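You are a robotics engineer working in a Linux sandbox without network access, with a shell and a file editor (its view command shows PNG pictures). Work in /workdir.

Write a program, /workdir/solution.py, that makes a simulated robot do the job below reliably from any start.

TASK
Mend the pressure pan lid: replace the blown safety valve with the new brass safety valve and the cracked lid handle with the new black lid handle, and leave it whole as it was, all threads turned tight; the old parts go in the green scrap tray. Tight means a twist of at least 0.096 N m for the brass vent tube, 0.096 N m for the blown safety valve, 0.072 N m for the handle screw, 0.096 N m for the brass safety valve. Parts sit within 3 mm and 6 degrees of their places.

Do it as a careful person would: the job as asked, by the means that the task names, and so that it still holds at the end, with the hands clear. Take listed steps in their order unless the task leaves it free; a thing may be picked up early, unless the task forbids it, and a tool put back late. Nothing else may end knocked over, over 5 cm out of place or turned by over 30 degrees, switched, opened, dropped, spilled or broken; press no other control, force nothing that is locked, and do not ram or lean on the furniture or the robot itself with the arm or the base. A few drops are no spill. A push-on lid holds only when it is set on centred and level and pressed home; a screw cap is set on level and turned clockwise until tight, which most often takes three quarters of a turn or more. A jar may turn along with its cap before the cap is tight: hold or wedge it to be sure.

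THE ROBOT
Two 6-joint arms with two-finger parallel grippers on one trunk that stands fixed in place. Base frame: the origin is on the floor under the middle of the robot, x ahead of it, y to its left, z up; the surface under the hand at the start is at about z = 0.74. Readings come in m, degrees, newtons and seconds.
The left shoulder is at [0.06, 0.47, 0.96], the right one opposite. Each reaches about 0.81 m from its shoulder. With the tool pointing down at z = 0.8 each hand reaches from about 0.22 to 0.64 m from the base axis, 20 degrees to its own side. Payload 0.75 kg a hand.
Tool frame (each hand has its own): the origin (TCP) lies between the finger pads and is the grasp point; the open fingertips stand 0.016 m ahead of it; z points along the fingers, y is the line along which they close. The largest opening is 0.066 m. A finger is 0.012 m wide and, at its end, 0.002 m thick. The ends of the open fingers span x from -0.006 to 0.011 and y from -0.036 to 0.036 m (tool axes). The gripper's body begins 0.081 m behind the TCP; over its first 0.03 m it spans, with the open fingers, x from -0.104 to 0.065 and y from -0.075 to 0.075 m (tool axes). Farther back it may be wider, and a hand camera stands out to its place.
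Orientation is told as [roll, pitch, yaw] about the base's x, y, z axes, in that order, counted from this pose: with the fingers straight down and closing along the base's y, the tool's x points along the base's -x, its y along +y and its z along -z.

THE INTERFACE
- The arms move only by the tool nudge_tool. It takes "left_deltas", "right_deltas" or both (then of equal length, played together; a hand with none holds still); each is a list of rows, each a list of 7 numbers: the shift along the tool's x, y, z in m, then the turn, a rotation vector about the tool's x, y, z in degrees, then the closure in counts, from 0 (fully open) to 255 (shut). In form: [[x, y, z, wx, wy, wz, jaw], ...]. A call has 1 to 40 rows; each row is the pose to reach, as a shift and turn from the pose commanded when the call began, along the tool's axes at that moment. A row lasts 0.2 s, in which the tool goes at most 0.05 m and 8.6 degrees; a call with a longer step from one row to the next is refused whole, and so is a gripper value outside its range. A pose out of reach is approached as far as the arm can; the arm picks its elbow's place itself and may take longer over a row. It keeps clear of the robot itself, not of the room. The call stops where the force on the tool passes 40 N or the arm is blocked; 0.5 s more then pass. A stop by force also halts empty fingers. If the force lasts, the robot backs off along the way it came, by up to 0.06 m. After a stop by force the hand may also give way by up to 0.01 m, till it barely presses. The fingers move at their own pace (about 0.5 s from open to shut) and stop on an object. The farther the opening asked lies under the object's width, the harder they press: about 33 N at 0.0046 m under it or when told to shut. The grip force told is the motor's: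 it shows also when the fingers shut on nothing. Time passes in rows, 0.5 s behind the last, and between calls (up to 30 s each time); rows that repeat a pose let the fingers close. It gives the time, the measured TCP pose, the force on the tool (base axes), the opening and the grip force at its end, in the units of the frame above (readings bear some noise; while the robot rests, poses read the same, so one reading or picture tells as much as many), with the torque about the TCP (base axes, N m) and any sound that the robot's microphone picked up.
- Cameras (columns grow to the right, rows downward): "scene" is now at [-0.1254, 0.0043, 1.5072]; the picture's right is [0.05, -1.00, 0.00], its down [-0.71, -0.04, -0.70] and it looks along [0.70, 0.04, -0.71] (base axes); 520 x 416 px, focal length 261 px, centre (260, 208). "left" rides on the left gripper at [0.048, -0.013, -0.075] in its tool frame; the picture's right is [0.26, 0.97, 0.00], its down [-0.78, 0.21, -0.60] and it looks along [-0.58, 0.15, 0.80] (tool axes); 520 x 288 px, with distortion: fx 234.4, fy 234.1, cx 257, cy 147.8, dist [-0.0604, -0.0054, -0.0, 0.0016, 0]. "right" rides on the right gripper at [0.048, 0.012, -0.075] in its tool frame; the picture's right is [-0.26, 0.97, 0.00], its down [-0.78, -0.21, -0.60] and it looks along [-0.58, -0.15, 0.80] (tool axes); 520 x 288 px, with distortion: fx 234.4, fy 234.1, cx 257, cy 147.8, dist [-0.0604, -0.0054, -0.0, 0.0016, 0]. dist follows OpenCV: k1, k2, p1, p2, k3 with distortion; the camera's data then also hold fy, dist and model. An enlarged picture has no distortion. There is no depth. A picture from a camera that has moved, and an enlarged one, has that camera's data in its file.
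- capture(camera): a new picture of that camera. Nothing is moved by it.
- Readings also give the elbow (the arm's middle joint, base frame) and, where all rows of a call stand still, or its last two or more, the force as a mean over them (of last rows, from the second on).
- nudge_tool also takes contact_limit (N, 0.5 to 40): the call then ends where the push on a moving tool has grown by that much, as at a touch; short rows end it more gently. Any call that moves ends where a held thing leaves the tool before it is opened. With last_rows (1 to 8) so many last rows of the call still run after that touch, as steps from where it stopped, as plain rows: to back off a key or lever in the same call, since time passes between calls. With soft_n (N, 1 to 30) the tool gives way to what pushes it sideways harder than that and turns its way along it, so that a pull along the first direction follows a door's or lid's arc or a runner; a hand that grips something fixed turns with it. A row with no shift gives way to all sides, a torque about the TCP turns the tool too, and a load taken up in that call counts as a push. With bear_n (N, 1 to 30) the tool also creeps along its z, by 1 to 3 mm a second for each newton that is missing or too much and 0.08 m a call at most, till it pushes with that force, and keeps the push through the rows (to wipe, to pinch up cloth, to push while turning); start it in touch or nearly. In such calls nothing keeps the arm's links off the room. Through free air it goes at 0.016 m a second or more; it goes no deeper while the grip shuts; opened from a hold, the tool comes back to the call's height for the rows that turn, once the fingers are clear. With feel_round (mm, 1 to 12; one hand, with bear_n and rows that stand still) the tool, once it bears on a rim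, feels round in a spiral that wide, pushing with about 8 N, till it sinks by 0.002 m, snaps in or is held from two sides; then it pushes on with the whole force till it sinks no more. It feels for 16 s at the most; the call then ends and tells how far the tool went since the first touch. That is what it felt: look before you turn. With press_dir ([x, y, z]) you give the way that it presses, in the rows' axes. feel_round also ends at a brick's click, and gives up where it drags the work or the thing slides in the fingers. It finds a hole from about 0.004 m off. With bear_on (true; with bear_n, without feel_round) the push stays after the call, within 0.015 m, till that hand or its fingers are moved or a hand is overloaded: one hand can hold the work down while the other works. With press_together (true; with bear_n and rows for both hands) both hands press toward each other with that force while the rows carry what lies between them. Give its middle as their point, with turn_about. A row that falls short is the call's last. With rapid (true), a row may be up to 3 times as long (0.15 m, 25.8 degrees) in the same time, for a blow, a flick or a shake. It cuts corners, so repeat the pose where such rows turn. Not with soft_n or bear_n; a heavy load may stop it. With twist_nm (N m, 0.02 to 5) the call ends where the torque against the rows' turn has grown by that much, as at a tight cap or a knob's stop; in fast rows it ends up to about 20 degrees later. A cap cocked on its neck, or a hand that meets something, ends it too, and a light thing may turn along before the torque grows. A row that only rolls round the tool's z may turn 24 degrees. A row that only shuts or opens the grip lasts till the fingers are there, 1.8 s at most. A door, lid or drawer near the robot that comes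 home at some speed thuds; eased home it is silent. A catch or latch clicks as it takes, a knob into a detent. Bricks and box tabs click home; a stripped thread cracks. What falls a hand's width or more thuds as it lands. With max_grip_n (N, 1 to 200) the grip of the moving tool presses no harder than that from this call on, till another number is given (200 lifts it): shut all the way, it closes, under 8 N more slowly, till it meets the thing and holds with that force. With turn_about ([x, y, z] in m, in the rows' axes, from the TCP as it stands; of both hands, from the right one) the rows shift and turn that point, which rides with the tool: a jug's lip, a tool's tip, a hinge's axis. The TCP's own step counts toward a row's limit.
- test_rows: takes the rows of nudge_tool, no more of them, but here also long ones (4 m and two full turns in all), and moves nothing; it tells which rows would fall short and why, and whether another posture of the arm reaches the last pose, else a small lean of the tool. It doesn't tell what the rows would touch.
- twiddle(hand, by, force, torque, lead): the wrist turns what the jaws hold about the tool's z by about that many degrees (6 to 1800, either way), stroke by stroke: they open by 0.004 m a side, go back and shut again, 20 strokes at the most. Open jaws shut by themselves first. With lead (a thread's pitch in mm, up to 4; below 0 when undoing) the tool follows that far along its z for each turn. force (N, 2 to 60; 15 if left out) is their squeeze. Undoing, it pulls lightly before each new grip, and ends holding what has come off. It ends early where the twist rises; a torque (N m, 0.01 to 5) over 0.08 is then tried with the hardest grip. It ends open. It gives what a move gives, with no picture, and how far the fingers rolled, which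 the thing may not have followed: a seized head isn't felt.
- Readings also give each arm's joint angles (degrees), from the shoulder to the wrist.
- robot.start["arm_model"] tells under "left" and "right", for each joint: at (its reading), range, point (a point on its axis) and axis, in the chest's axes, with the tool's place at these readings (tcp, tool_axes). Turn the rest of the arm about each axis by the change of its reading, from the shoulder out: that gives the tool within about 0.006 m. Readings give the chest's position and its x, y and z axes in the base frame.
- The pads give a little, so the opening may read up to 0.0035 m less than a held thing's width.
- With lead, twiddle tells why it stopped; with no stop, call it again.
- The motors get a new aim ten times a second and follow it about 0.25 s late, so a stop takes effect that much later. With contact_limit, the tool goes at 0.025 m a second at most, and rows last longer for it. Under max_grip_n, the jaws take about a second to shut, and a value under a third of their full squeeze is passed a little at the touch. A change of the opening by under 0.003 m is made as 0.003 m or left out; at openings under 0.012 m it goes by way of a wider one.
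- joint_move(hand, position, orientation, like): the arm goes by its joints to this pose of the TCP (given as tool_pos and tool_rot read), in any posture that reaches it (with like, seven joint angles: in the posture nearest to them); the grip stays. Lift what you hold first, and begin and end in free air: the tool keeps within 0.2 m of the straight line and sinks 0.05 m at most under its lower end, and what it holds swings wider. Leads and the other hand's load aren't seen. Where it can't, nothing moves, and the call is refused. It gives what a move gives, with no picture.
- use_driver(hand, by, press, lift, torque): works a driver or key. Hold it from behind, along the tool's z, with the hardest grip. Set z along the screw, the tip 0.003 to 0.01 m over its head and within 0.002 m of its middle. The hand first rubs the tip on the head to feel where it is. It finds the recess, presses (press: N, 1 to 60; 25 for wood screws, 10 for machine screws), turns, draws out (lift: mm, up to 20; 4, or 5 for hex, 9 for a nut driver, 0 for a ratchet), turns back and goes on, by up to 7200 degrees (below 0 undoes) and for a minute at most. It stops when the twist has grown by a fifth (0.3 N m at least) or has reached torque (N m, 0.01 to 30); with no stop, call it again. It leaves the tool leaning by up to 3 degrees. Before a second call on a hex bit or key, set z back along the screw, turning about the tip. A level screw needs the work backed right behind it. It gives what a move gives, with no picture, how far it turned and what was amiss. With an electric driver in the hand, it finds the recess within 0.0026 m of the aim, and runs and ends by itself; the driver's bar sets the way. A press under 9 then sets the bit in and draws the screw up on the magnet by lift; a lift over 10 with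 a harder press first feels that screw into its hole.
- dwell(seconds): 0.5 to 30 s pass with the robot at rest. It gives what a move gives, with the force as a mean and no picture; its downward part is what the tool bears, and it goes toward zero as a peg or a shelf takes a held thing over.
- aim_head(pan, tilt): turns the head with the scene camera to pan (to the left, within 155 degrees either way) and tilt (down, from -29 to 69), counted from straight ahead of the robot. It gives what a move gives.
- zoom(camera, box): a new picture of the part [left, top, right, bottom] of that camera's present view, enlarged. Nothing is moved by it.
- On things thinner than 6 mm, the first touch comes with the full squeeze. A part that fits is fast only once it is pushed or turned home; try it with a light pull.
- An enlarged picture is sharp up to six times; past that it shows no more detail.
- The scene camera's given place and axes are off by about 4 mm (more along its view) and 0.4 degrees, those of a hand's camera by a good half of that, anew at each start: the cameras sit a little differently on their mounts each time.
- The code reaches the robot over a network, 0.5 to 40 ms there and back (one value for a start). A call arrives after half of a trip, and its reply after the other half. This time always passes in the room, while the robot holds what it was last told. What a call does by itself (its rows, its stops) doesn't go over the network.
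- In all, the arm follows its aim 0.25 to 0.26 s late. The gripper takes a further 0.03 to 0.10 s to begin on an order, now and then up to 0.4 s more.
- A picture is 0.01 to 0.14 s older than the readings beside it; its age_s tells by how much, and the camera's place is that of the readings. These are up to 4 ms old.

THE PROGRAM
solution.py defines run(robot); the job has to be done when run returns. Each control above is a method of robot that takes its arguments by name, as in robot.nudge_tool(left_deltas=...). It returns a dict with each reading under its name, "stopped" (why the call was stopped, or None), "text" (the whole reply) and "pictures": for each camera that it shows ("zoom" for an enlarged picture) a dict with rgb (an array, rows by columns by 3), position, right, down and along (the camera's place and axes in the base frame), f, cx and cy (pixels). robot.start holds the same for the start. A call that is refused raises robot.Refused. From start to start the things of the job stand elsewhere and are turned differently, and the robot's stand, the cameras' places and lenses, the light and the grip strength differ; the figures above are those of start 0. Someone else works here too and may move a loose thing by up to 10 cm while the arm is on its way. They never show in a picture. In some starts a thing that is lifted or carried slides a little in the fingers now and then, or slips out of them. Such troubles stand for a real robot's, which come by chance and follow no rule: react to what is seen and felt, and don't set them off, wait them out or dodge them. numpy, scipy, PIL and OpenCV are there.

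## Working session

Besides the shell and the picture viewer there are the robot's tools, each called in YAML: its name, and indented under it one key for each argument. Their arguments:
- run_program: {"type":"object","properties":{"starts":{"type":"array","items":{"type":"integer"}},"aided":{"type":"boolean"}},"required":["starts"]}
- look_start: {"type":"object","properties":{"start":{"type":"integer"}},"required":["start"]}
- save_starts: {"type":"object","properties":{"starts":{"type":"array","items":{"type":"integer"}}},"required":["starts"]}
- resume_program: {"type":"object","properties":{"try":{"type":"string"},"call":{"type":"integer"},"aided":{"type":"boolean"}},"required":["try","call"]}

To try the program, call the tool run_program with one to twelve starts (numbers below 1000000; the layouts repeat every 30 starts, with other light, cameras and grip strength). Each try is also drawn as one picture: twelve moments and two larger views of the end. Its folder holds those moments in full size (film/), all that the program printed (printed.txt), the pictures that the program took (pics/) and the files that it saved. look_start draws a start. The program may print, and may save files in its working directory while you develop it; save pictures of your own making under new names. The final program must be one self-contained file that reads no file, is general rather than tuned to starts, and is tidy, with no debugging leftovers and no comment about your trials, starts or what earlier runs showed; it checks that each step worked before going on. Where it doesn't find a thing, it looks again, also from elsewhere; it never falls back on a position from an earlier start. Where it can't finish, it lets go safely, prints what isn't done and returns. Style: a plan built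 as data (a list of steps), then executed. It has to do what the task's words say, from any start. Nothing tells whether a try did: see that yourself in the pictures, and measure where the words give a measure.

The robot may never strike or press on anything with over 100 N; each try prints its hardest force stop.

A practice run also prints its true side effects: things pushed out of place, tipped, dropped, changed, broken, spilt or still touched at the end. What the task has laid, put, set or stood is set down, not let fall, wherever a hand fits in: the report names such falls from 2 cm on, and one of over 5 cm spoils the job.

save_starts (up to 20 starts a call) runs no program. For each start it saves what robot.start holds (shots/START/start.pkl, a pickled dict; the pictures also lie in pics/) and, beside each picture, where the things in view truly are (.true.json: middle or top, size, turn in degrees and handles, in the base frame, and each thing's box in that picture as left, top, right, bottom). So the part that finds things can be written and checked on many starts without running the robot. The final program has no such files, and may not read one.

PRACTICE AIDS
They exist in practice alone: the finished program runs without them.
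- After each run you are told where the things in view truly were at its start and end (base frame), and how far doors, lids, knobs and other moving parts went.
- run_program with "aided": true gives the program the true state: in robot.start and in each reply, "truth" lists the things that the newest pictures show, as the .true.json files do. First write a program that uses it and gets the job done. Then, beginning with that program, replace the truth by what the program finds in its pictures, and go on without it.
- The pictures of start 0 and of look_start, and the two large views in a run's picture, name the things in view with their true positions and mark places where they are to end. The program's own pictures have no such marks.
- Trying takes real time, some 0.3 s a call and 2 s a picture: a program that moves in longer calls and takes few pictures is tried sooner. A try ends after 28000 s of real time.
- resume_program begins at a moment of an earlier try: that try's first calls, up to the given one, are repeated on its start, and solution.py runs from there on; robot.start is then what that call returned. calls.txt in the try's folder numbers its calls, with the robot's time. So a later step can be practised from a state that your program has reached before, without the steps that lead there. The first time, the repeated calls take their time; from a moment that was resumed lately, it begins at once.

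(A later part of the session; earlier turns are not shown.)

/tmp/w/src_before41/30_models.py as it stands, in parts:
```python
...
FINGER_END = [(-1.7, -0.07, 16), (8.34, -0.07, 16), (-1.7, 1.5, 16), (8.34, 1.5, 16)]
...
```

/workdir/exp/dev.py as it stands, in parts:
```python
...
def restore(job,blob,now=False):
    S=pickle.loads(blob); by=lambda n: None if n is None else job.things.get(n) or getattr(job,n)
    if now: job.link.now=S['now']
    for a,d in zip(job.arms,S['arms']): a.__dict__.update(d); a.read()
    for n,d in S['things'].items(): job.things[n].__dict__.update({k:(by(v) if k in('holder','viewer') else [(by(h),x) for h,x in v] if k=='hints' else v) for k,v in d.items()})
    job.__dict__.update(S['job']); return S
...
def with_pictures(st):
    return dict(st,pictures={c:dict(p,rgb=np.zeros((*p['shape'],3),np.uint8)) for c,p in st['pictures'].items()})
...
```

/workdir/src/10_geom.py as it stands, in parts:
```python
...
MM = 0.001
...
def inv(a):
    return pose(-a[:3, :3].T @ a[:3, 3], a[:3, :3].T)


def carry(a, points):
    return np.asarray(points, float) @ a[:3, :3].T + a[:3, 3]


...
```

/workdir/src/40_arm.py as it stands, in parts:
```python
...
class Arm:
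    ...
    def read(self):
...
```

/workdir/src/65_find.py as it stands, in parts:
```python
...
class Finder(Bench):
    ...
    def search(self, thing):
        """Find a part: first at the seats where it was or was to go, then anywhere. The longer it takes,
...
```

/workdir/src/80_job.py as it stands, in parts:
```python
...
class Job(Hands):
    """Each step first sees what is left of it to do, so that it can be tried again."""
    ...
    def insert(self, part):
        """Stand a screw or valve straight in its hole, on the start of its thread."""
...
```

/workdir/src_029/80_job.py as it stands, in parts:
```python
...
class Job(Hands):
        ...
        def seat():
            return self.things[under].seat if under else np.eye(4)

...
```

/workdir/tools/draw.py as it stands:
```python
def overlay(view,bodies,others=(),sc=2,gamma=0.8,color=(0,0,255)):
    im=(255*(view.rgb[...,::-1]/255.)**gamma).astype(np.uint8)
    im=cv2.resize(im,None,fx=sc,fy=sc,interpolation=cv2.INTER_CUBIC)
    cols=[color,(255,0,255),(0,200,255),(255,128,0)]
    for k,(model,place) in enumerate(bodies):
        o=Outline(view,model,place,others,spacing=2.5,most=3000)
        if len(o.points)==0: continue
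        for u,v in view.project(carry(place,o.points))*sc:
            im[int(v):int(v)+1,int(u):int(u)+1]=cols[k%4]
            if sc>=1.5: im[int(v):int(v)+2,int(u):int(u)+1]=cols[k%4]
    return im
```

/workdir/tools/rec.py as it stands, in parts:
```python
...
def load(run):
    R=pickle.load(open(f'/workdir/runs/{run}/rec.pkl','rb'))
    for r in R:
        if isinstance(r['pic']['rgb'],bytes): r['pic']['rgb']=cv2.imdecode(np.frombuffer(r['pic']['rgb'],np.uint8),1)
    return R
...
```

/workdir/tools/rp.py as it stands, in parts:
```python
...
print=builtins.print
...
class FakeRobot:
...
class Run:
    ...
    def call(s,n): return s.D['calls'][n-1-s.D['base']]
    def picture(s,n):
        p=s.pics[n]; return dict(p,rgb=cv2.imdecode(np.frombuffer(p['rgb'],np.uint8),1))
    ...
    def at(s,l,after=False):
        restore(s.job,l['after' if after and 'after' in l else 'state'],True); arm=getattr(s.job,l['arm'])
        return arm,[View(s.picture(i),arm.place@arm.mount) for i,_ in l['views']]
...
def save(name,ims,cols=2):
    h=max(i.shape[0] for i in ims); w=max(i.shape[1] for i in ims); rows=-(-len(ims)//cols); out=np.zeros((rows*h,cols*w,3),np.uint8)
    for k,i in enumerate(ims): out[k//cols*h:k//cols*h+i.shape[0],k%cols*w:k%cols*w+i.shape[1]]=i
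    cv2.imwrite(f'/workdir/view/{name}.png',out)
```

```bash
cd /workdir && cat > /tmp/w/c1.py <<'E'
import sys; sys.path.insert(0,'/workdir/tools')
from rp import *
R=Run(sys.argv[1]); a,b=int(sys.argv[2]),int(sys.argv[3])
for n in range(a,b+1):
    c=R.call(n)
    if n==a: print(type(c), [type(x) for x in c] if isinstance(c,(list,tuple)) else c.keys())
    name,args,rep=(c[0],c[1],c[2]) if isinstance(c,(list,tuple)) else (c['control'],c['args'],c['reply'])
    if name!='nudge_tool': print(n,name); continue
    rows=args.get('left_deltas')
    print(n,len(rows),'last',np.round(np.array(rows[-1][:3])*1e3,1),np.round(rows[-1][3:],1),'->',np.round(np.array(rep['left_tool_pos'])*1e3,1),rep['left_tool_rot'],'F',rep['left_wrist_force'],'T',rep['left_torque'],'op',rep['left_opening'],rep['left_grip_force'],rep['stopped'] and 'STOP')
E
python3 /tmp/w/c1.py 041_start103 1548 1596; echo; python3 /tmp/w/c1.py 041_start102 1246 1302
```

```text
<class 'dict'> dict_keys(['control', 'args', 'reply'])
1548 3 last [0.8 4.4 8.3] [ -0.9   0.1  -0.1 255. ] -> [342.9  40.3 817.7] [-11.5, -1.2, 22.3] F [-1.6, 1.2, 2.3] T [0.06, 0.01, 0.01] op 0.008 33.1 None
1549 3 last [ 0.5  0.  -0. ] [ -0.1   0.1  -0.1 255. ] -> [342.8  40.4 817.6] [-11.5, -1.1, 22.3] F [0.0, 0.2, 0.7] T [0.0, -0.01, -0.01] op 0.008 33.2 None
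1550 4 last [ 0.2 -0.   3.3] [  0.1   0.1  -0.1 255. ] -> [342.4  40.4 814.6] [-11.3, -1.1, 22.3] F [0.8, 0.9, 3.4] T [0.22, 0.09, -0.06] op 0.008 33.1 None
1551 3 last [-2.3 -6.2 -8.4] [  1.4  -0.6   0.5 255. ] -> [342.4  39.7 814.9] [-11.5, -1.2, 21.9] F [-2.5, 3.8, -1.1] T [0.07, 0.07, 0.03] op 0.008 32.6 None
1552 3 last [-0.6  0.3  0.2] [  0.1  -0.2  -0.  255. ] -> [343.2  38.9 815. ] [-11.8, -1.3, 21.9] F [1.2, -2.3, -0.5] T [0.15, 0.18, 0.04] op 0.008 33.1 None
1553 3 last [-0.5 -0.  -0.4] [ -0.1  -0.2  -0.  255. ] -> [343.3  38.8 815.2] [-11.8, -1.3, 21.9] F [-0.4, -1.3, -0.7] T [0.09, 0.15, 0.06] op 0.008 33.6 None
1554 3 last [ 0.   0.6 -0.3] [ -0.2  -0.1   0.  255. ] -> [344.   39.  815.5] [-11.8, -1.5, 21.8] F [0.8, -2.5, -2.3] T [0.0, 0.06, 0.04] op 0.008 33.0 None
1555 5 last [ 1.7  6.9 13.8] [ -1.5   0.4   0.  255. ] -> [344.6  39.9 811.6] [-11.6, -1.6, 22.0] F [-2.2, 1.9, 6.2] T [0.16, 0.08, -0.07] op 0.008 32.9 None
1556 4 last [-1.1 -0.5  0.1] [  0.2  -0.2  -0.2 255. ] -> [344.6  39.8 811.6] [-11.6, -1.7, 22.0] F [-3.4, 4.9, 8.0] T [0.16, 0.19, 0.03] op 0.008 32.6 None
1557 3 last [ -1.5  -7.7 -17.9] [  1.7  -0.5   0.1 255. ] -> [344.5  39.8 812.4] [-11.5, -1.8, 22.0] F [3.5, -4.8, -4.3] T [-0.18, -0.16, -0.04] op 0.008 33.0 None
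1558 3 last [-0.2  0.2 -0.6] [ -0.1  -0.1   0.  255. ] -> [344.5  39.7 813. ] [-11.5, -1.8, 22.0] F [3.5, -4.6, -5.2] T [-0.24, -0.08, 0.05] op 0.008 33.0 None
1559 3 last [0.1 1.  0.6] [ -0.2   0.   -0.  255. ] -> [344.5  39.7 813.2] [-11.5, -1.8, 22.0] F [3.5, -4.1, -4.5] T [-0.17, -0.05, 0.02] op 0.008 32.8 None
1560 3 last [2.1 4.4 7.2] [ -1.    0.6  -0.1 255. ] -> [344.5  40.5 813.2] [-11.4, -1.9, 22.0] F [0.5, -0.6, -0.7] T [-0.14, -0.12, -0.04] op 0.008 33.2 None
1561 3 last [ 1.3 -0.5 -0.3] [  0.2   0.4  -0.1 255. ] -> [343.2  39.7 813.1] [-11.5, -1.4, 22.1] F [1.1, -3.0, -0.9] T [0.03, -0.05, -0.05] op 0.008 33.2 None
1562 4 last [ 1.1  5.1 10.3] [ -1.2   0.3  -0.1 255. ] -> [342.9  40.  810.8] [-11.3, -1.2, 22.2] F [0.7, -1.0, 8.0] T [0.26, 0.15, -0.02] op 0.0076 33.3 None
1563 3 last [ 0.  -0.2  0.1] [  0.    0.1  -0.1 255. ] -> [342.9  40.  810.8] [-11.4, -1.1, 22.3] F [-1.7, 1.6, 7.6] T [0.13, 0.04, -0.05] op 0.0076 32.9 None
1564 4 last [ -1.4  -7.3 -18. ] [  1.8  -0.3   0.  255. ] -> [342.7  40.5 812.9] [-11.4, -1.1, 22.3] F [4.3, -6.8, -5.0] T [-0.11, 0.01, -0.01] op 0.0076 33.2 None
1565 3 last [0.2 0.8 0.3] [ -0.2   0.    0.  255. ] -> [342.3  41.2 813.7] [-11.4, -1.1, 22.3] F [5.7, -9.4, -3.8] T [0.11, 0.14, 0.02] op 0.008 32.6 None
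1566 3 last [-0.7 -0.   6.1] [  0.1  -0.2   0.5 255. ] -> [342.5  40.2 814. ] [-11.7, -1.2, 21.9] F [1.1, -1.9, 0.5] T [0.16, 0.16, 0.04] op 0.008 33.1 None
1567 3 last [-1.3 -2.3 -1.6] [  0.5  -0.4   0.  255. ] -> [343.8  39.8 814.1] [-11.9, -1.7, 21.9] F [0.5, -0.5, -0.9] T [0.1, 0.14, 0.05] op 0.008 32.4 None
1568 5 last [ 1.3  6.5 11.2] [ -1.5   0.2   0.  255. ] -> [344.   40.4 810.7] [-11.6, -1.8, 21.8] F [-2.4, 3.5, 4.1] T [0.1, 0.18, -0.01] op 0.008 32.8 None
1569 3 last [-0.6 -0.5  0.1] [  0.1  -0.2   0.1 255. ] -> [344.   40.3 810.7] [-11.7, -1.8, 21.9] F [-3.5, 5.9, 3.0] T [-0.01, 0.04, 0.0] op 0.008 33.1 None
1570 4 last [ -1.6  -7.4 -17.9] [  1.7  -0.4  -0.  255. ] -> [344.4  40.3 814. ] [-11.7, -1.9, 21.9] F [1.1, -2.0, -5.1] T [-0.14, -0.13, -0.01] op 0.008 33.3 None
1571 3 last [2.8 5.1 7.5] [ -1.2   0.7  -0.2 255. ] -> [344.3  40.2 814.2] [-11.8, -1.8, 22.0] F [2.7, -3.7, -1.6] T [0.01, -0.02, -0.04] op 0.008 33.5 None
1572 3 last [1.3 0.6 0.5] [ -0.2   0.4  -0.1 255. ] -> [342.7  39.3 814.2] [-11.9, -1.3, 22.0] F [3.1, -5.3, -0.7] T [0.02, -0.05, -0.04] op 0.008 32.9 None
1573 3 last [-0.4 -0.1 -0.3] [ -0.1  -0.1   0.2 255. ] -> [342.3  40.2 813.8] [-11.6, -1.3, 21.7] F [0.1, 0.2, -1.8] T [-0.21, -0.13, 0.01] op 0.008 33.2 None
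1574 3 last [-0.5  0.3  1. ] [  0.   -0.1  -0.3 255. ] -> [342.   40.6 813.6] [-11.4, -1.3, 21.7] F [-3.5, 4.8, -0.7] T [-0.21, -0.12, 0.05] op 0.008 32.4 None
1575 3 last [-0.1  0.1 -0. ] [  0.1  -0.1  -0.2 255. ] -> [343.4  40.6 814.1] [-11.6, -1.5, 22.3] F [1.7, -2.7, -0.1] T [0.15, 0.18, 0.04] op 0.008 32.6 None
1576 3 last [ 0.4 -1.2 -1.1] [  0.3   0.2   0.3 255. ] -> [342.9  40.2 814.1] [-11.6, -1.4, 22.0] F [-0.3, 0.9, -1.3] T [0.06, 0.0, -0.03] op 0.008 33.4 None
1577 5 last [ 0.9  7.  11.6] [ -1.6   0.3  -0.1 255. ] -> [342.2  40.4 811. ] [-11.5, -1.2, 22.1] F [-3.7, 4.3, 5.8] T [-0.09, -0.15, -0.07] op 0.008 32.9 None
1578 3 last [ 0.4 -0.4  0.1] [  0.2   0.1  -0.1 255. ] -> [342.2  40.4 811. ] [-11.4, -1.2, 22.1] F [-2.9, 6.1, 4.2] T [-0.12, -0.15, -0.03] op 0.008 33.4 None
1579 4 last [ -1.4  -7.4 -17.9] [  1.6  -0.4   0.1 255. ] -> [341.9  40.3 811.5] [-11.4, -1.3, 22.3] F [3.4, -4.1, -4.7] T [-0.19, -0.14, -0.04] op 0.008 33.2 None
1580 3 last [-0.1  1.  -0.7] [ -0.2  -0.1   0.1 255. ] -> [342.   41.2 814.4] [-11.3, -1.4, 22.2] F [2.1, -4.3, -4.1] T [-0.24, -0.07, 0.07] op 0.008 32.9 None
1581 3 last [-0.   0.3  6.2] [  0.1  -0.1   0.4 255. ] -> [342.6  39.5 814.9] [-11.9, -1.5, 21.6] F [1.5, -2.5, -0.7] T [0.18, 0.15, 0.01] op 0.008 32.6 None
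1582 3 last [-0.7 -1.3 -0.3] [  0.4  -0.2  -0.3 255. ] -> [343.6  40.1 814.9] [-11.9, -1.7, 22.2] F [1.0, -0.1, -1.3] T [0.08, 0.13, 0.04] op 0.008 32.9 None
1583 3 last [ 0.2 -0.7  0.4] [  0.3   0.1   0.1 255. ] -> [343.9  39.3 815.2] [-12.2, -1.6, 21.7] F [0.6, -1.5, -0.2] T [0.28, 0.1, -0.05] op 0.008 32.9 None
1584 3 last [ 0.2 -1.  -0.8] [  0.2   0.1  -0.4 255. ] -> [344.3  38.9 815.3] [-12.4, -1.4, 22.2] F [1.6, -1.4, 0.1] T [0.24, 0.09, 0.0] op 0.008 33.0 None
1585 3 last [-0.  -0.  -1.1] [ -0.    0.1   0.2 255. ] -> [344.3  38.9 815.4] [-12.4, -1.4, 22.2] F [0.9, -0.2, -0.9] T [0.03, -0.01, -0.02] op 0.008 32.9 None
1586 3 last [ 0.2  0.3 -0.1] [ -0.    0.1   0.1 255. ] -> [344.4  38.9 815.5] [-12.5, -1.2, 21.8] F [5.2, -6.1, -1.0] T [0.28, 0.11, -0.05] op 0.008 33.1 None
1587 3 last [-0.4 -0.6 -0.1] [  0.1   0.2  -0.2 255. ] -> [344.5  38.9 815.5] [-12.5, -1.2, 21.8] F [-0.2, 1.1, -1.2] T [-0.06, -0.08, -0.04] op 0.008 33.3 None
1588 5 last [ 0.7  7.  12.7] [ -1.5   0.2   0.  255. ] -> [344.   39.5 811.1] [-12.2, -0.9, 21.8] F [-1.5, 1.3, 2.5] T [0.17, 0.15, 0.04] op 0.008 33.4 None
1589 3 last [-0.  -0.5  0.1] [  0.2   0.2  -0.1 255. ] -> [343.9  39.6 810.6] [-12.2, -0.9, 21.8] F [-1.3, 2.8, 2.4] T [0.09, 0.11, 0.03] op 0.008 33.0 None
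1590 4 last [ -1.3  -7.5 -17.9] [  1.7  -0.4   0.1 255. ] -> [344.3  38.5 813.6] [-12.7, -0.9, 21.8] F [4.6, -6.5, -4.8] T [-0.14, -0.06, 0.01] op 0.008 32.7 None
1591 3 last [0.2 6.7 7.3] [ -1.6   0.1  -0.2 255. ] -> [343.6  40.7 813.1] [-12.0, -0.9, 21.9] F [2.0, -2.5, -1.5] T [-0.21, -0.1, 0.06] op 0.008 33.0 None
1592 4 last [ 0.9  5.2 10.8] [ -1.2   0.3  -0.  255. ] -> [342.5  41.9 811.1] [-11.5, -0.7, 22.0] F [-3.2, 5.5, 2.5] T [-0.25, -0.1, 0.06] op 0.008 32.4 None
1593 4 last [ 0.5  1.  -0.2] [ -0.3   0.1  -0.1 255. ] -> [342.2  42.3 811.1] [-11.3, -0.7, 22.0] F [-1.0, 1.3, 3.3] T [0.09, 0.09, 0.01] op 0.008 32.9 None
1594 3 last [-0.2 -2.2 -6.4] [  0.5  -0.1   0.  255. ] -> [342.2  42.3 811.2] [-11.2, -0.7, 22.0] F [3.0, -4.8, 0.1] T [0.11, 0.09, -0.01] op 0.008 32.7 None
1595 2 last [0. 0. 0.] [  0.    0.    0.  163.2] -> [342.2  40.4 815.4] [-11.6, -1.0, 21.8] F [-2.9, 4.5, 2.0] T [-0.12, -0.2, -0.01] op 0.0239 0.2 STOP
1596 9 last [  0.6  -2.4 -17.5] [  0.3  -0.1   0.2 163.2] -> [340.   44.1 819.9] [-10.6, -0.8, 21.9] F [4.2, -4.5, -3.9] T [-0.21, -0.1, 0.06] op 0.0239 0.0 None

<class 'dict'> dict_keys(['control', 'args', 'reply'])
1246 4 last [ 1.8 -4.7 10.1] [  0.9   0.9   0.1 255. ] -> [430.8  69.5 820.5] [10.8, 4.2, -93.6] F [0.9, -2.1, 2.6] T [0.13, 0.15, 0.01] op 0.0078 32.4 None
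1247 3 last [-0.8  0.5 -0. ] [ -0.3  -0.4  -0.  255. ] -> [430.6  70.2 818.5] [10.6, 4.4, -93.6] F [-3.2, 4.3, 2.1] T [0.02, 0.04, -0.02] op 0.0078 32.7 None
1248 4 last [-0.2 -0.   3.4] [ -0.    0.1   0.1 255. ] -> [430.4  70.4 815.5] [10.5, 4.5, -93.6] F [-2.3, 1.6, 2.7] T [0.16, 0.12, 0.04] op 0.0078 33.7 None
1249 3 last [-3.1  3.1 -8.3] [ -0.7  -1.2  -0.3 255. ] -> [431.5  69.2 815.4] [10.8, 4.2, -93.6] F [-1.7, 1.6, -1.1] T [-0.08, -0.03, -0.08] op 0.0078 32.8 None
1250 3 last [ 0.7 -1.6  0.5] [  0.4   0.2  -0.1 255. ] -> [431.   68.9 815.5] [10.7, 4.1, -93.5] F [-1.5, 1.4, -0.4] T [-0.09, -0.16, -0.06] op 0.0078 32.5 None
1251 5 last [ 1.5 -4.1 11.1] [  0.7   0.9   0.2 255. ] -> [430.5  68.5 813.9] [10.6, 3.9, -93.4] F [0.7, -0.8, 2.8] T [0.21, 0.05, 0.04] op 0.0078 32.9 None
1252 4 last [-0.7 -0.2 -0.1] [ -0.   -0.3  -0.2 255. ] -> [430.5  68.6 812.5] [10.5, 3.9, -93.3] F [-3.9, 4.2, 1.8] T [-0.1, -0.15, -0.05] op 0.0078 32.7 None
1253 4 last [ -1.6   6.1 -19.3] [ -1.1  -1.3  -0.6 255. ] -> [428.7  68.8 814.3] [10.2, 3.9, -93.1] F [3.9, -4.7, -4.1] T [0.02, -0.08, -0.04] op 0.0078 33.0 None
1254 3 last [ 0.5 -1.5 -0. ] [  0.3   0.1  -0.2 255. ] -> [428.4  69.3 815.2] [10.1, 4.0, -93.1] F [0.7, -1.9, -3.6] T [-0.17, -0.16, -0.07] op 0.0078 33.1 None
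1255 3 last [ 1.1 -0.1  7.3] [ -0.3   0.6   1.  255. ] -> [429.9  69.5 815.6] [10.6, 4.1, -93.4] F [1.9, -2.0, -0.5] T [0.1, 0.17, 0.03] op 0.0078 33.5 None
1256 3 last [-0.4  1.1 -0.4] [ -0.3  -0.2  -0.  255. ] -> [431.   68.  815.5] [10.9, 3.8, -93.9] F [5.9, -7.5, -0.6] T [0.04, 0.11, 0.02] op 0.0078 32.8 None
1257 3 last [ 0.4  0.2 -0.1] [  0.    0.2  -0.2 255. ] -> [431.   68.1 815.5] [10.9, 3.8, -93.9] F [3.1, -6.2, -1.9] T [0.01, 0.14, 0.03] op 0.0078 33.0 None
1258 3 last [ 0.5 -1.2  1.3] [  0.2   0.3  -0.1 255. ] -> [430.5  69.  815.5] [11.0, 4.1, -93.4] F [-0.9, 1.2, -1.4] T [-0.19, -0.08, -0.01] op 0.0078 33.2 None
1259 4 last [ 1.7 -5.1 12.3] [  0.8   1.    0.3 255. ] -> [429.8  69.5 812.7] [11.0, 4.3, -93.4] F [-5.0, 6.5, 3.0] T [-0.2, -0.11, -0.05] op 0.0078 32.6 None
1260 3 last [-0.1 -0.2 -0.1] [ -0.2  -0.   -0.  255. ] -> [429.8  69.4 812.7] [11.0, 4.4, -93.4] F [0.3, -1.7, 5.8] T [0.16, 0.21, 0.09] op 0.0078 33.6 None
1261 4 last [ -1.4   6.  -19.3] [ -1.1  -1.1  -0.4 255. ] -> [429.8  69.3 815.5] [11.2, 4.2, -93.4] F [7.6, -10.5, -3.5] T [-0.1, -0.13, -0.07] op 0.0078 33.2 None
1262 3 last [-0.1 -0.8  7.2] [ -0.1   0.3   0.4 255. ] -> [429.8  69.7 814.2] [11.3, 4.2, -93.4] F [2.0, -1.9, -1.0] T [0.02, 0.09, 0.04] op 0.0078 33.3 None
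1263 3 last [-0.   0.4  0.9] [ -0.2  -0.1   0.3 255. ] -> [430.3  68.9 813.6] [11.8, 4.2, -93.8] F [3.7, -2.7, -0.9] T [0.02, 0.1, 0.06] op 0.0078 33.3 None
1264 4 last [ 1.4 -3.8 10. ] [  0.6   0.8   0.2 255. ] -> [429.8  69.3 812.9] [11.7, 4.4, -93.8] F [-1.7, 2.0, 4.2] T [0.09, 0.17, 0.1] op 0.0078 33.3 None
1265 3 last [ 0.2 -0.4 -0.1] [  0.1   0.1   0.  255. ] -> [429.9  69.2 812.9] [11.7, 4.4, -93.9] F [-2.5, 1.4, 4.8] T [-0.08, 0.1, 0.05] op 0.0078 32.9 None
1266 4 last [ -1.3   6.4 -19.2] [ -1.1  -1.2  -0.4 255. ] -> [429.4  69.6 813.9] [11.6, 4.6, -94.0] F [4.0, -5.8, -5.5] T [-0.13, -0.15, -0.07] op 0.0078 33.1 None
1267 3 last [ 0.8 -1.6  1.2] [  0.3   0.3   0.2 255. ] -> [427.8  70.7 814.4] [11.2, 5.0, -94.0] F [-0.3, 0.9, -4.5] T [-0.23, -0.11, -0.05] op 0.0078 32.8 None
1268 3 last [ 1.6 -1.9  0.3] [  0.4   0.4   0.1 255. ] -> [427.3  71.2 814.6] [11.1, 5.2, -94.0] F [2.4, -4.6, -4.6] T [-0.23, -0.12, -0.05] op 0.0078 32.9 None
1269 3 last [-1.2 -1.2  9. ] [ -0.2   0.1  -0.2 255. ] -> [428.6  70.1 814.2] [11.5, 4.7, -93.8] F [0.2, -0.9, -0.6] T [0.09, 0.08, 0.06] op 0.0078 32.5 None
1270 3 last [-0.8  0.2 -0. ] [ -0.1  -0.3  -0.2 255. ] -> [428.8  70.2 814.3] [11.5, 4.7, -93.9] F [0.9, -0.9, -0.2] T [0.02, 0.08, 0.01] op 0.0078 33.2 None
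1271 3 last [-0.9  1.2 -0.8] [ -0.3  -0.3  -0.3 255. ] -> [429.1  69.7 814.6] [11.7, 4.5, -93.5] F [-2.0, 3.3, -0.3] T [0.15, 0.05, -0.01] op 0.0078 32.8 None
1272 3 last [-0.3  0.2 -0.7] [ -0.1  -0.2   0.1 255. ] -> [429.9  68.3 814.6] [11.9, 4.2, -93.6] F [1.9, -2.2, -0.7] T [0.16, 0.08, 0.03] op 0.0078 32.9 None
1273 3 last [ 1.  -0.2 -0.1] [  0.1   0.3  -0.1 255. ] -> [429.8  68.2 814.1] [12.0, 4.2, -93.6] F [6.5, -7.4, -0.7] T [0.15, 0.08, 0.03] op 0.0078 32.7 None
1274 3 last [ 0.7 -0.1  0.1] [  0.1   0.3  -0.1 255. ] -> [429.5  69.7 814.2] [12.0, 4.5, -93.2] F [-0.9, 1.3, -2.0] T [-0.16, -0.01, 0.01] op 0.0078 33.2 None
1275 3 last [-0.5 -1.   1.5] [  0.1  -0.2   0.5 255. ] -> [429.1  69.  814.2] [11.9, 4.4, -93.7] F [2.2, -3.7, 0.5] T [0.2, 0.05, 0.04] op 0.0078 33.3 None
1276 4 last [ 1.  -3.2  8.2] [  0.6   0.7   0.2 255. ] -> [429.6  68.9 813.8] [12.0, 4.4, -93.7] F [0.7, -1.7, 2.4] T [0.1, 0.16, 0.07] op 0.0078 33.1 None
1277 4 last [-0.2  0.6  0.1] [ -0.1  -0.   -0.  255. ] -> [429.4  69.8 813.1] [11.8, 4.7, -93.7] F [-4.9, 6.9, 4.0] T [0.08, 0.08, 0.08] op 0.0078 33.3 None
1278 4 last [ -0.5   6.2 -19.1] [ -0.9  -1.   -0.4 255. ] -> [428.8  70.3 813.6] [11.7, 4.9, -93.7] F [3.7, -4.5, -4.9] T [-0.08, -0.13, -0.05] op 0.0078 32.8 None
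1279 3 last [ 1.  -1.1  0.3] [  0.2   0.3   0.  255. ] -> [429.   70.3 815.7] [11.7, 4.8, -93.7] F [6.4, -8.1, -4.1] T [-0.12, -0.14, -0.04] op 0.0078 32.9 None
1280 3 last [-2.4 -1.3  8.1] [  0.1  -0.3   0.2 255. ] -> [429.   69.6 815.7] [11.8, 4.5, -93.7] F [0.1, 2.1, -0.3] T [0.13, 0.14, 0.07] op 0.0078 33.0 None
1281 3 last [-0.8  1.9 -0.5] [ -0.5  -0.4  -0.1 255. ] -> [429.9  67.5 816. ] [12.0, 3.9, -93.7] F [-0.4, -0.9, -0.5] T [0.24, 0.05, 0.02] op 0.0078 34.1 None
1282 3 last [ 0.2  0.1 -0.6] [ -0.1   0.1   0.1 255. ] -> [429.9  67.4 816.1] [12.0, 3.9, -93.7] F [-0.8, 0.9, -1.3] T [0.13, -0.01, 0.01] op 0.0078 33.1 None
1283 3 last [ 0.6 -0.2  0.6] [ -0.    0.2   0.1 255. ] -> [429.9  67.4 816.2] [12.0, 3.9, -94.0] F [-1.2, 1.0, -1.1] T [0.12, 0.09, 0.05] op 0.0078 33.5 None
1284 3 last [ 0.4 -0.1  0.3] [ -0.1   0.1  -0.2 255. ] -> [430.4  66.7 816. ] [12.4, 3.9, -93.9] F [2.4, -3.6, -0.8] T [0.04, 0.07, 0.01] op 0.0078 32.6 None
1285 3 last [ 0.5 -0.4  0.1] [ -0.    0.3   0.2 255. ] -> [430.5  67.9 815.7] [12.5, 4.2, -93.9] F [1.3, -2.8, -1.0] T [-0.13, -0.01, 0.03] op 0.0078 32.8 None
1286 3 last [-0.8 -0.9  0.4] [  0.1  -0.2  -0.1 255. ] -> [430.5  67.9 815.8] [12.5, 4.2, -93.9] F [-1.8, 3.5, -0.7] T [-0.21, 0.0, -0.04] op 0.0078 33.1 None
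1287 4 last [ 2.4 -4.6 11.2] [  0.8   1.    0.3 255. ] -> [430.3  67.9 813.2] [12.7, 4.2, -94.0] F [-1.4, -0.5, 5.6] T [0.06, 0.08, 0.03] op 0.0078 33.0 None
1288 3 last [-0.5  0.3 -0.1] [ -0.4  -0.2   0.  255. ] -> [430.1  67.9 813.2] [12.7, 4.3, -94.1] F [0.1, 0.1, 6.2] T [0.15, 0.2, 0.1] op 0.0078 32.9 None
1289 4 last [ -1.3   6.4 -19.1] [ -1.1  -1.1  -0.4 255. ] -> [429.7  68.6 813.4] [12.6, 4.4, -94.1] F [4.0, -4.9, -4.3] T [-0.13, -0.13, -0.08] op 0.0078 33.2 None
1290 4 last [ 1.2 -0.7 -0.7] [  0.2   0.2   0.  255. ] -> [428.9  69.6 815.9] [12.6, 4.4, -93.9] F [5.9, -6.6, -4.0] T [-0.15, -0.1, -0.05] op 0.0078 32.7 None
1291 3 last [ 0.6 -1.8  7.8] [  0.1   0.4  -0.1 255. ] -> [429.   69.6 815.5] [12.7, 4.3, -93.6] F [1.4, -2.6, -0.9] T [-0.05, 0.09, 0.0] op 0.0078 32.8 None
1292 3 last [-1.  -0.1  0.3] [ -0.1  -0.2  -0.1 255. ] -> [429.8  68.1 815.4] [13.1, 3.9, -93.6] F [6.1, -8.1, -1.1] T [0.18, 0.11, 0.02] op 0.0078 33.1 None
1293 3 last [ 0.3 -0.3  0.4] [  0.1   0.2   0.3 255. ] -> [429.1  69.7 815.3] [12.7, 4.3, -93.7] F [-1.8, 1.5, -1.4] T [-0.06, -0.08, -0.03] op 0.0078 33.5 None
1294 3 last [-0.5 -0.2  0.7] [  0.   -0.2  -0.1 255. ] -> [429.1  69.5 815.4] [12.7, 4.3, -93.7] F [-3.4, 4.1, -1.4] T [-0.04, -0.11, -0.03] op 0.0078 33.2 None
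1295 3 last [-0.1 -0.4  0.7] [ -0.   -0.1   0.  255. ] -> [429.3  69.4 815.6] [12.8, 4.3, -93.7] F [-4.0, 3.9, 0.2] T [0.03, -0.06, -0.02] op 0.0078 33.1 None
1296 3 last [-0.5  0.5 -1.4] [ -0.2  -0.2   0.  255. ] -> [429.9  67.9 814.7] [13.1, 3.8, -93.9] F [4.5, -6.6, -1.3] T [0.21, 0.07, 0.08] op 0.0078 32.9 None
1297 3 last [ 1.  -1.5  1. ] [  0.3   0.4   0.1 255. ] -> [429.3  68.8 814.3] [13.0, 4.0, -93.9] F [2.8, -4.1, -0.6] T [-0.03, -0.07, -0.04] op 0.0078 33.6 None
1298 4 last [ 0.9 -3.9  9.5] [  0.6   0.7   0.3 255. ] -> [429.1  69.3 813.3] [12.9, 4.3, -93.9] F [-3.2, 3.3, 4.7] T [-0.01, 0.12, 0.04] op 0.0078 32.9 None
1299 3 last [ 0.3 -0.1 -0. ] [  0.    0.2   0.  255. ] -> [429.1  69.3 813.2] [13.0, 4.3, -94.0] F [0.9, 0.0, 4.9] T [0.13, 0.17, 0.07] op 0.0078 33.6 None
1300 3 last [-0.5  2.2 -6. ] [ -0.5  -0.5  -0.  255. ] -> [429.1  69.3 813.3] [13.0, 4.3, -94.0] F [3.7, -5.2, 2.3] T [0.07, 0.05, 0.02] op 0.0078 32.6 None
1301 2 last [0. 0. 0.] [  0.   0.   0. 164.] -> [428.6  69.  813.2] [12.9, 4.3, -94.0] F [3.3, -4.3, 0.9] T [0.05, -0.03, -0.03] op 0.0237 0.1 None
1302 9 last [  0.5   7.  -27. ] [ -0.8  -1.   -0.8 164. ] -> [427.9  70.2 828.9] [13.1, 4.2, -93.5] F [4.4, -6.0, -3.6] T [-0.2, -0.04, -0.05] op 0.0237 0.1 None
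```

```bash
cd /workdir && cat > /tmp/w/c2.py <<'E'
import sys; sys.path.insert(0,'/workdir/tools')
from rp import *
ims=[]
for name,n,m,after in (('041_start102',1233,1299,1304),('041_start103',1535,1593,1598)):
    R=Run(name); l=[l for l in R.looks if l['n']==n][-1]; arm,views=R.at(l,True); J=R.job; s=J.things['inner screw']
    print(name,'screw axis in tool',s.seat[:3,2].round(3),'origin',s.seat[:3,3]*1e3)
    J.link.now=R.call(m)['reply']; arm.read()
    loc=inv(J.lid.place)@arm.place
    print(' tool z in lid',loc[:3,2].round(3),'tool y in lid',loc[:3,1].round(3))
    for op in (arm.opening,0.0235):
        tips=np.array([(x,sd*(op/2*1e3+y),z) for x,y,z in FINGER_END for sd in(-1,1)])*MM
        print(' op',op,(carry(loc,tips)*1e3).round(1).tolist())
    print(' screw in lid',(carry(inv(J.lid.place)@s.place,[(0,0,0),(0,0,-0.018)])*1e3).round(1).tolist())
    for k in (n-1,n,after-1,after):
        ims.append(R.picture(k)['rgb'][...,::-1])
save('pv',ims,2)
E
python3 /tmp/w/c2.py
```

```text
041_start102 screw axis in tool [ 0.   0.1 -1. ] origin [ 3.8  0.1 12.7]
 tool z in lid [-0.1  0.1 -1. ] tool y in lid [-0.5  0.9  0.1]
 op 0.0078 [[91.9, -1.5, 54.4], [88.1, 5.1, 55.3], [83.2, -6.6, 54.6], [79.4, 0.0, 55.5], [92.7, -2.9, 54.2], [87.3, 6.4, 55.5], [84.0, -7.9, 54.4], [78.7, 1.4, 55.7]]
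 op 0.0235 [[95.8, -8.3, 53.5], [84.2, 11.8, 56.2], [87.2, -13.3, 53.7], [75.5, 6.8, 56.4], [96.6, -9.6, 53.3], [83.4, 13.2, 56.4], [87.9, -14.7, 53.5], [74.7, 8.1, 56.6]]
 screw in lid [[85.5, -1.2, 58.2], [84.9, -0.4, 40.2]]
041_start103 screw axis in tool [ 0.  -0.2 -1. ] origin [ 2.5  0.5 12. ]
 tool z in lid [ 0.1  0.1 -1. ] tool y in lid [-0.5 -0.9 -0.2]
 op 0.008 [[84.0, 4.2, 55.7], [80.1, -2.5, 54.3], [92.7, -0.8, 55.7], [88.9, -7.5, 54.3], [84.7, 5.5, 56.0], [79.4, -3.9, 54.1], [93.5, 0.6, 56.0], [88.1, -8.8, 54.1]]
 op 0.0235 [[87.7, 10.8, 57.0], [76.4, -9.2, 53.0], [96.5, 5.9, 57.0], [85.1, -14.1, 53.0], [88.5, 12.2, 57.3], [75.6, -10.5, 52.7], [97.2, 7.2, 57.3], [84.3, -15.5, 52.7]]
 screw in lid [[85.1, -2.3, 58.9], [85.1, -2.3, 40.9]]
```

View /workdir/view/pv.png

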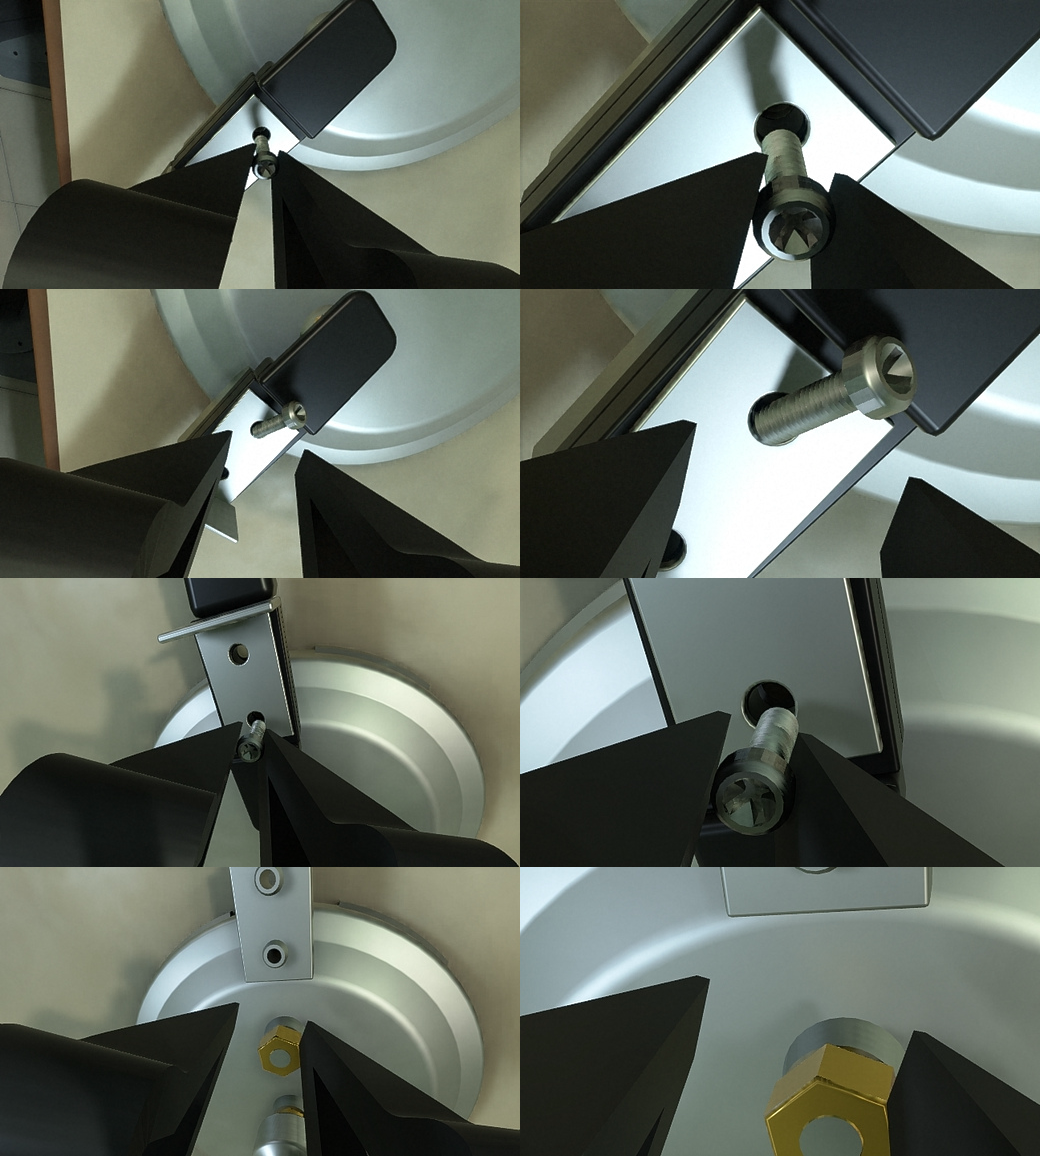

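```bash
cd /workdir && cat > /tmp/w/c3.py <<'E'
import sys; sys.path.insert(0,'/workdir/tools')
from rp import *
import re
for f in sorted(glob.glob('/workdir/runs/039_*/log.txt')+glob.glob('/workdir/runs/04[01]_*/log.txt')):
    L=open(f).read().split('\n'); step=None; seq=[]; D=None
    for i,l in enumerate(L):
        m=re.search(r'STEP (\d+)',l)
        if m: step=int(m.group(1)); seq=[]
        m=re.search(r'sunk to (\S+) aside \[\s*(\S+)\s+(\S+?)\s*\]',l)
        if m: seq.append('%s(%.1f)'%(m.group(1),np.hypot(float(m.group(2)),float(m.group(3)))))
        if 'PLUGGED' in l and step and step>=16 and 'screw' in l:
            n=int(l.split()[0][1:]); nm=' '.join(l.split()[2:4])
            if D is None: D=pickle.load(open(f[:-7]+'calls.pkl','rb')); job=Job(FakeRobot(with_pictures(D['begin'])))
            lk=[k for k in D['looks'] if k['n']<=n and 'after' in k][-1]
            try:
                restore(job,lk['after'],True); s=job.things[nm]
                print(f[14:-8],nm[:5],'cock %5.1f pitch %5.1f'%(np.degrees(s.seat[1,2]),np.degrees(s.seat[0,2])),'at',(s.seat[:3,3]*1e3).round(1),'op %.1f'%(job.left.opening*1e3),' '.join(seq[-7:]))
            except Exception as e: print(f,e)
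            seq=[]
E
time python3 /tmp/w/c3.py | cut -c1-220
```

```text
039_start100 inner cock   1.0 pitch   0.7 at [ 3.6  0.2 12.7] op 7.9 10.0(1.5) 7.4(1.0) 2.5(0.7) 0.6(0.6)
039_start100 outer cock   2.2 pitch   1.8 at [ 4.6  0.1 13. ] op 7.8 10.9(0.4) 8.8(0.9) 0.2(0.5)
039_start107 inner cock   8.0 pitch  -0.0 at [ 3.5 -0.1 12.9] op 7.6 11.5(2.0) 9.3(1.3) -0.2(1.2)
039_start107 outer cock   0.0 pitch  -2.9 at [ 4.1  0.  12.8] op 7.6 11.8(1.7) 1.7(2.0)
039_start107 outer cock   2.5 pitch  12.5 at [ 3.   0.2 14.4] op 7.6 12.2(0.7) 13.4(4.8) 8.4(2.3) 7.7(1.2) 1.0(0.8)
039_start66 inner cock   1.0 pitch   1.5 at [ 3.2  0.1 12.5] op 7.8 11.2(1.3) 8.2(1.7) 2.6(1.6) 0.3(1.4)
039_start66 outer cock   4.7 pitch   2.5 at [ 5.9  0.1 12.3] op 7.8 13.6(3.0) 9.6(2.3) 7.7(0.3) 2.5(1.4) 0.3(2.6)
039_start74 inner cock  -2.5 pitch   0.6 at [ 4.7  0.1 12.4] op 7.8 10.0(0.6) 9.6(1.3) 11.0(0.5) 11.5(3.8) 11.9(1.2) 1.1(1.9)
039_start74 inner cock   1.7 pitch   1.2 at [ 3.6  0.1 13.9] op 7.8 13.4(1.3) 9.8(0.5) 6.0(2.0) 0.7(1.2)
039_start74 outer cock  -1.1 pitch  13.9 at [ 1.6  0.3 14. ] op 7.8 13.8(2.9) 10.5(1.2) 7.4(2.0) 0.7(0.6)
039_start76 inner cock  -2.4 pitch   0.7 at [ 3.1  0.1 12.1] op 7.8 14.2(1.5) 13.3(3.3) 8.8(1.5) 7.3(0.5) -0.1(0.5)
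039_start76 outer cock   1.6 pitch   1.6 at [ 4.5  0.1 12.3] op 7.8 11.9(2.5) 8.7(1.8) 7.6(1.4) 0.7(1.2)
039_start90 inner cock  -3.6 pitch   2.6 at [ 3.9  0.2 13. ] op 7.8 11.6(1.0) 12.2(0.8) 1.0(0.7)
039_start90 inner cock  -7.1 pitch   6.2 at [ 4.1  0.3 13. ] op 7.8 9.7(0.2) 6.1(1.1) 2.7(1.3) 0.9(0.3)
039_start90 outer cock   2.3 pitch  -5.4 at [ 3.7  0.  14.4] op 7.8 10.8(1.1) 7.1(0.6) 1.3(0.1) 1.1(0.6)
039_start93 inner cock  -3.7 pitch   0.7 at [ 2.1  0.3 13.4] op 7.8 9.9(0.1) 7.9(0.2) -0.8(0.3)
039_start93 outer cock   0.6 pitch   8.4 at [ 2.   0.2 15.1] op 7.8 9.5(1.3) 8.2(2.7) -0.2(0.4)
039_start93 outer cock  -0.2 pitch   7.9 at [ 3.4  0.2 14.5] op 7.8 10.5(0.6) 8.3(1.3) 2.0(0.9) 1.9(1.7) 0.8(1.0)
039_start94 inner cock  -3.3 pitch   1.6 at [ 4.   0.2 12.3] op 7.8 9.8(1.6) 7.8(1.3) 0.4(0.9)
039_start94 outer cock  -2.6 pitch   0.9 at [ 5.3  0.2 15.9] op 7.8 7.0(1.3) 2.2(1.0) 2.1(1.0) 2.2(2.1) 2.2(1.6) 2.1(3.4) 2.1(1.2)
039_start94 outer cock   0.1 pitch   7.9 at [ 4.6  0.2 15.8] op 7.8 10.1(0.5) 8.8(1.0) 0.6(1.9)
040_start61 inner cock   3.2 pitch  -0.1 at [ 3.1  0.1 12.4] op 7.8 9.6(1.7) 8.8(0.9) 1.5(0.4) 2.2(1.4) 2.3(1.1) -0.2(1.8)
040_start61 outer cock   3.4 pitch  -0.1 at [ 6.7  0.2 12.9] op 7.8 9.8(0.8) 7.5(1.6) -0.1(1.0)
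040_start64 inner cock   0.3 pitch  -1.9 at [ 3.2  0.2 12.8] op 7.8 12.2(1.6) 12.3(1.7) 1.2(1.6)
040_start64 inner cock  -1.1 pitch   1.4 at [ 3.6  0.2 12.5] op 7.8 11.7(0.9) 10.6(1.2) 8.6(0.6) 0.3(1.0)
040_start64 outer cock  -0.6 pitch  -4.1 at [ 5.8  0.2 13. ] op 7.8 9.2(1.3) 9.0(0.5) 1.4(0.3) 0.6(2.2)
040_start65 inner cock   2.3 pitch   1.4 at [ 3.4  0.2 13.7] op 7.8 13.4(1.6) 10.9(1.1) 9.2(2.3) -0.0(1.1)
040_start65 outer cock   0.5 pitch   8.6 at [ 6.   0.2 14. ] op 7.8 9.0(1.5) 7.7(1.1) 0.8(1.4)
040_start69 inner cock   1.0 pitch   1.6 at [ 3.3  0.2 12.9] op 7.8 10.4(1.0) 8.4(1.9) 0.7(1.0)
040_start69 outer cock  -2.8 pitch  -0.3 at [ 8.5  0.3 12.7] op 7.8 14.7(2.5) 9.0(1.5) 7.7(1.0) 3.1(2.2) 3.0(1.7) 2.9(1.1) 0.7(1.4)
040_start69 outer cock   0.6 pitch   8.0 at [ 4.9  0.2 14.8] op 7.8 11.7(1.8) 0.0(1.6)
040_start69 outer cock   1.6 pitch   0.6 at [ 5.4  0.2 12.9] op 7.8 10.0(0.7) 7.5(1.3) 0.4(1.0)
040_start72 inner cock   2.3 pitch  -0.5 at [ 2.8  0.1 12.3] op 7.7 11.5(1.0) 0.6(1.3)
040_start72 inner cock  -4.2 pitch   0.7 at [ 4.6  0.2 12.1] op 7.9 11.2(1.9) 11.5(0.7) 12.2(0.9) 10.1(3.2) 7.3(0.8) 0.4(0.9)
040_start72 outer cock   1.6 pitch  -0.4 at [ 4.1  0.2 12.7] op 7.7 9.8(0.6) 10.6(0.6) 7.5(1.7) 1.6(0.9) 3.0(1.2) 2.5(1.1) 0.3(2.1)
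040_start79 inner cock   1.2 pitch   1.4 at [ 2.8  0.2 12.8] op 7.9 10.5(1.7) 6.5(1.0) 0.2(3.0)
040_start79 outer cock  -0.1 pitch   2.1 at [ 5.3  0.2 12.8] op 7.9 12.1(2.5) 9.3(1.5) 8.2(0.8) 1.0(0.5)
040_start97 inner cock   4.0 pitch   1.3 at [ 3.2  0.  12.3] op 7.8 8.6(0.9) 3.0(1.1) 2.8(1.1) 2.9(2.1) 2.8(1.9) 2.8(2.1) 2.8(0.8)
040_start97 outer cock   1.6 pitch   1.8 at [ 3.5  0.2 12.8] op 7.8 9.7(1.6) 6.9(1.6) -0.1(1.6)
041_start102 inner cock   3.6 pitch   0.8 at [ 3.8  0.1 12.7] op 7.8 7.5(0.8) 1.6(1.0) 1.6(0.7) 1.5(0.4) 1.7(1.4) 1.5(1.1) 1.4(1.2)
041_start103 inner cock -10.0 pitch   0.1 at [ 2.5  0.5 12. ] op 8.0 8.5(0.4) 2.5(1.7) 1.7(0.4) 1.6(1.2) 1.9(1.0) 1.5(1.3) 2.1(2.4)
041_start105 inner cock   0.6 pitch   1.9 at [ 3.   0.1 12.6] op 7.8 9.7(2.0) 6.1(0.6) 0.6(0.1)
041_start106 inner cock  10.8 pitch   2.6 at [ 3.2 -0.1 12.5] op 7.9 13.3(1.9) 10.6(2.3) 6.4(2.1) 0.7(1.4)
041_start95 inner cock   3.0 pitch   1.0 at [ 4.5  0.3 13.2] op 7.9 9.7(1.3) 7.3(0.8) -0.1(0.8)
041_start96 inner cock   4.3 pitch   0.8 at [ 2.  -0.  12.5] op 7.8 11.4(1.0) 8.0(0.2) -0.1(1.3)
041_start99 inner cock   2.9 pitch   1.2 at [ 3.3  0.1 13.2] op 7.8 13.4(2.8) 10.6(1.7) 8.4(3.0) 0.2(0.8)
real	0m4.821s
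user	0m3.312s
sys	0m1.388s
```

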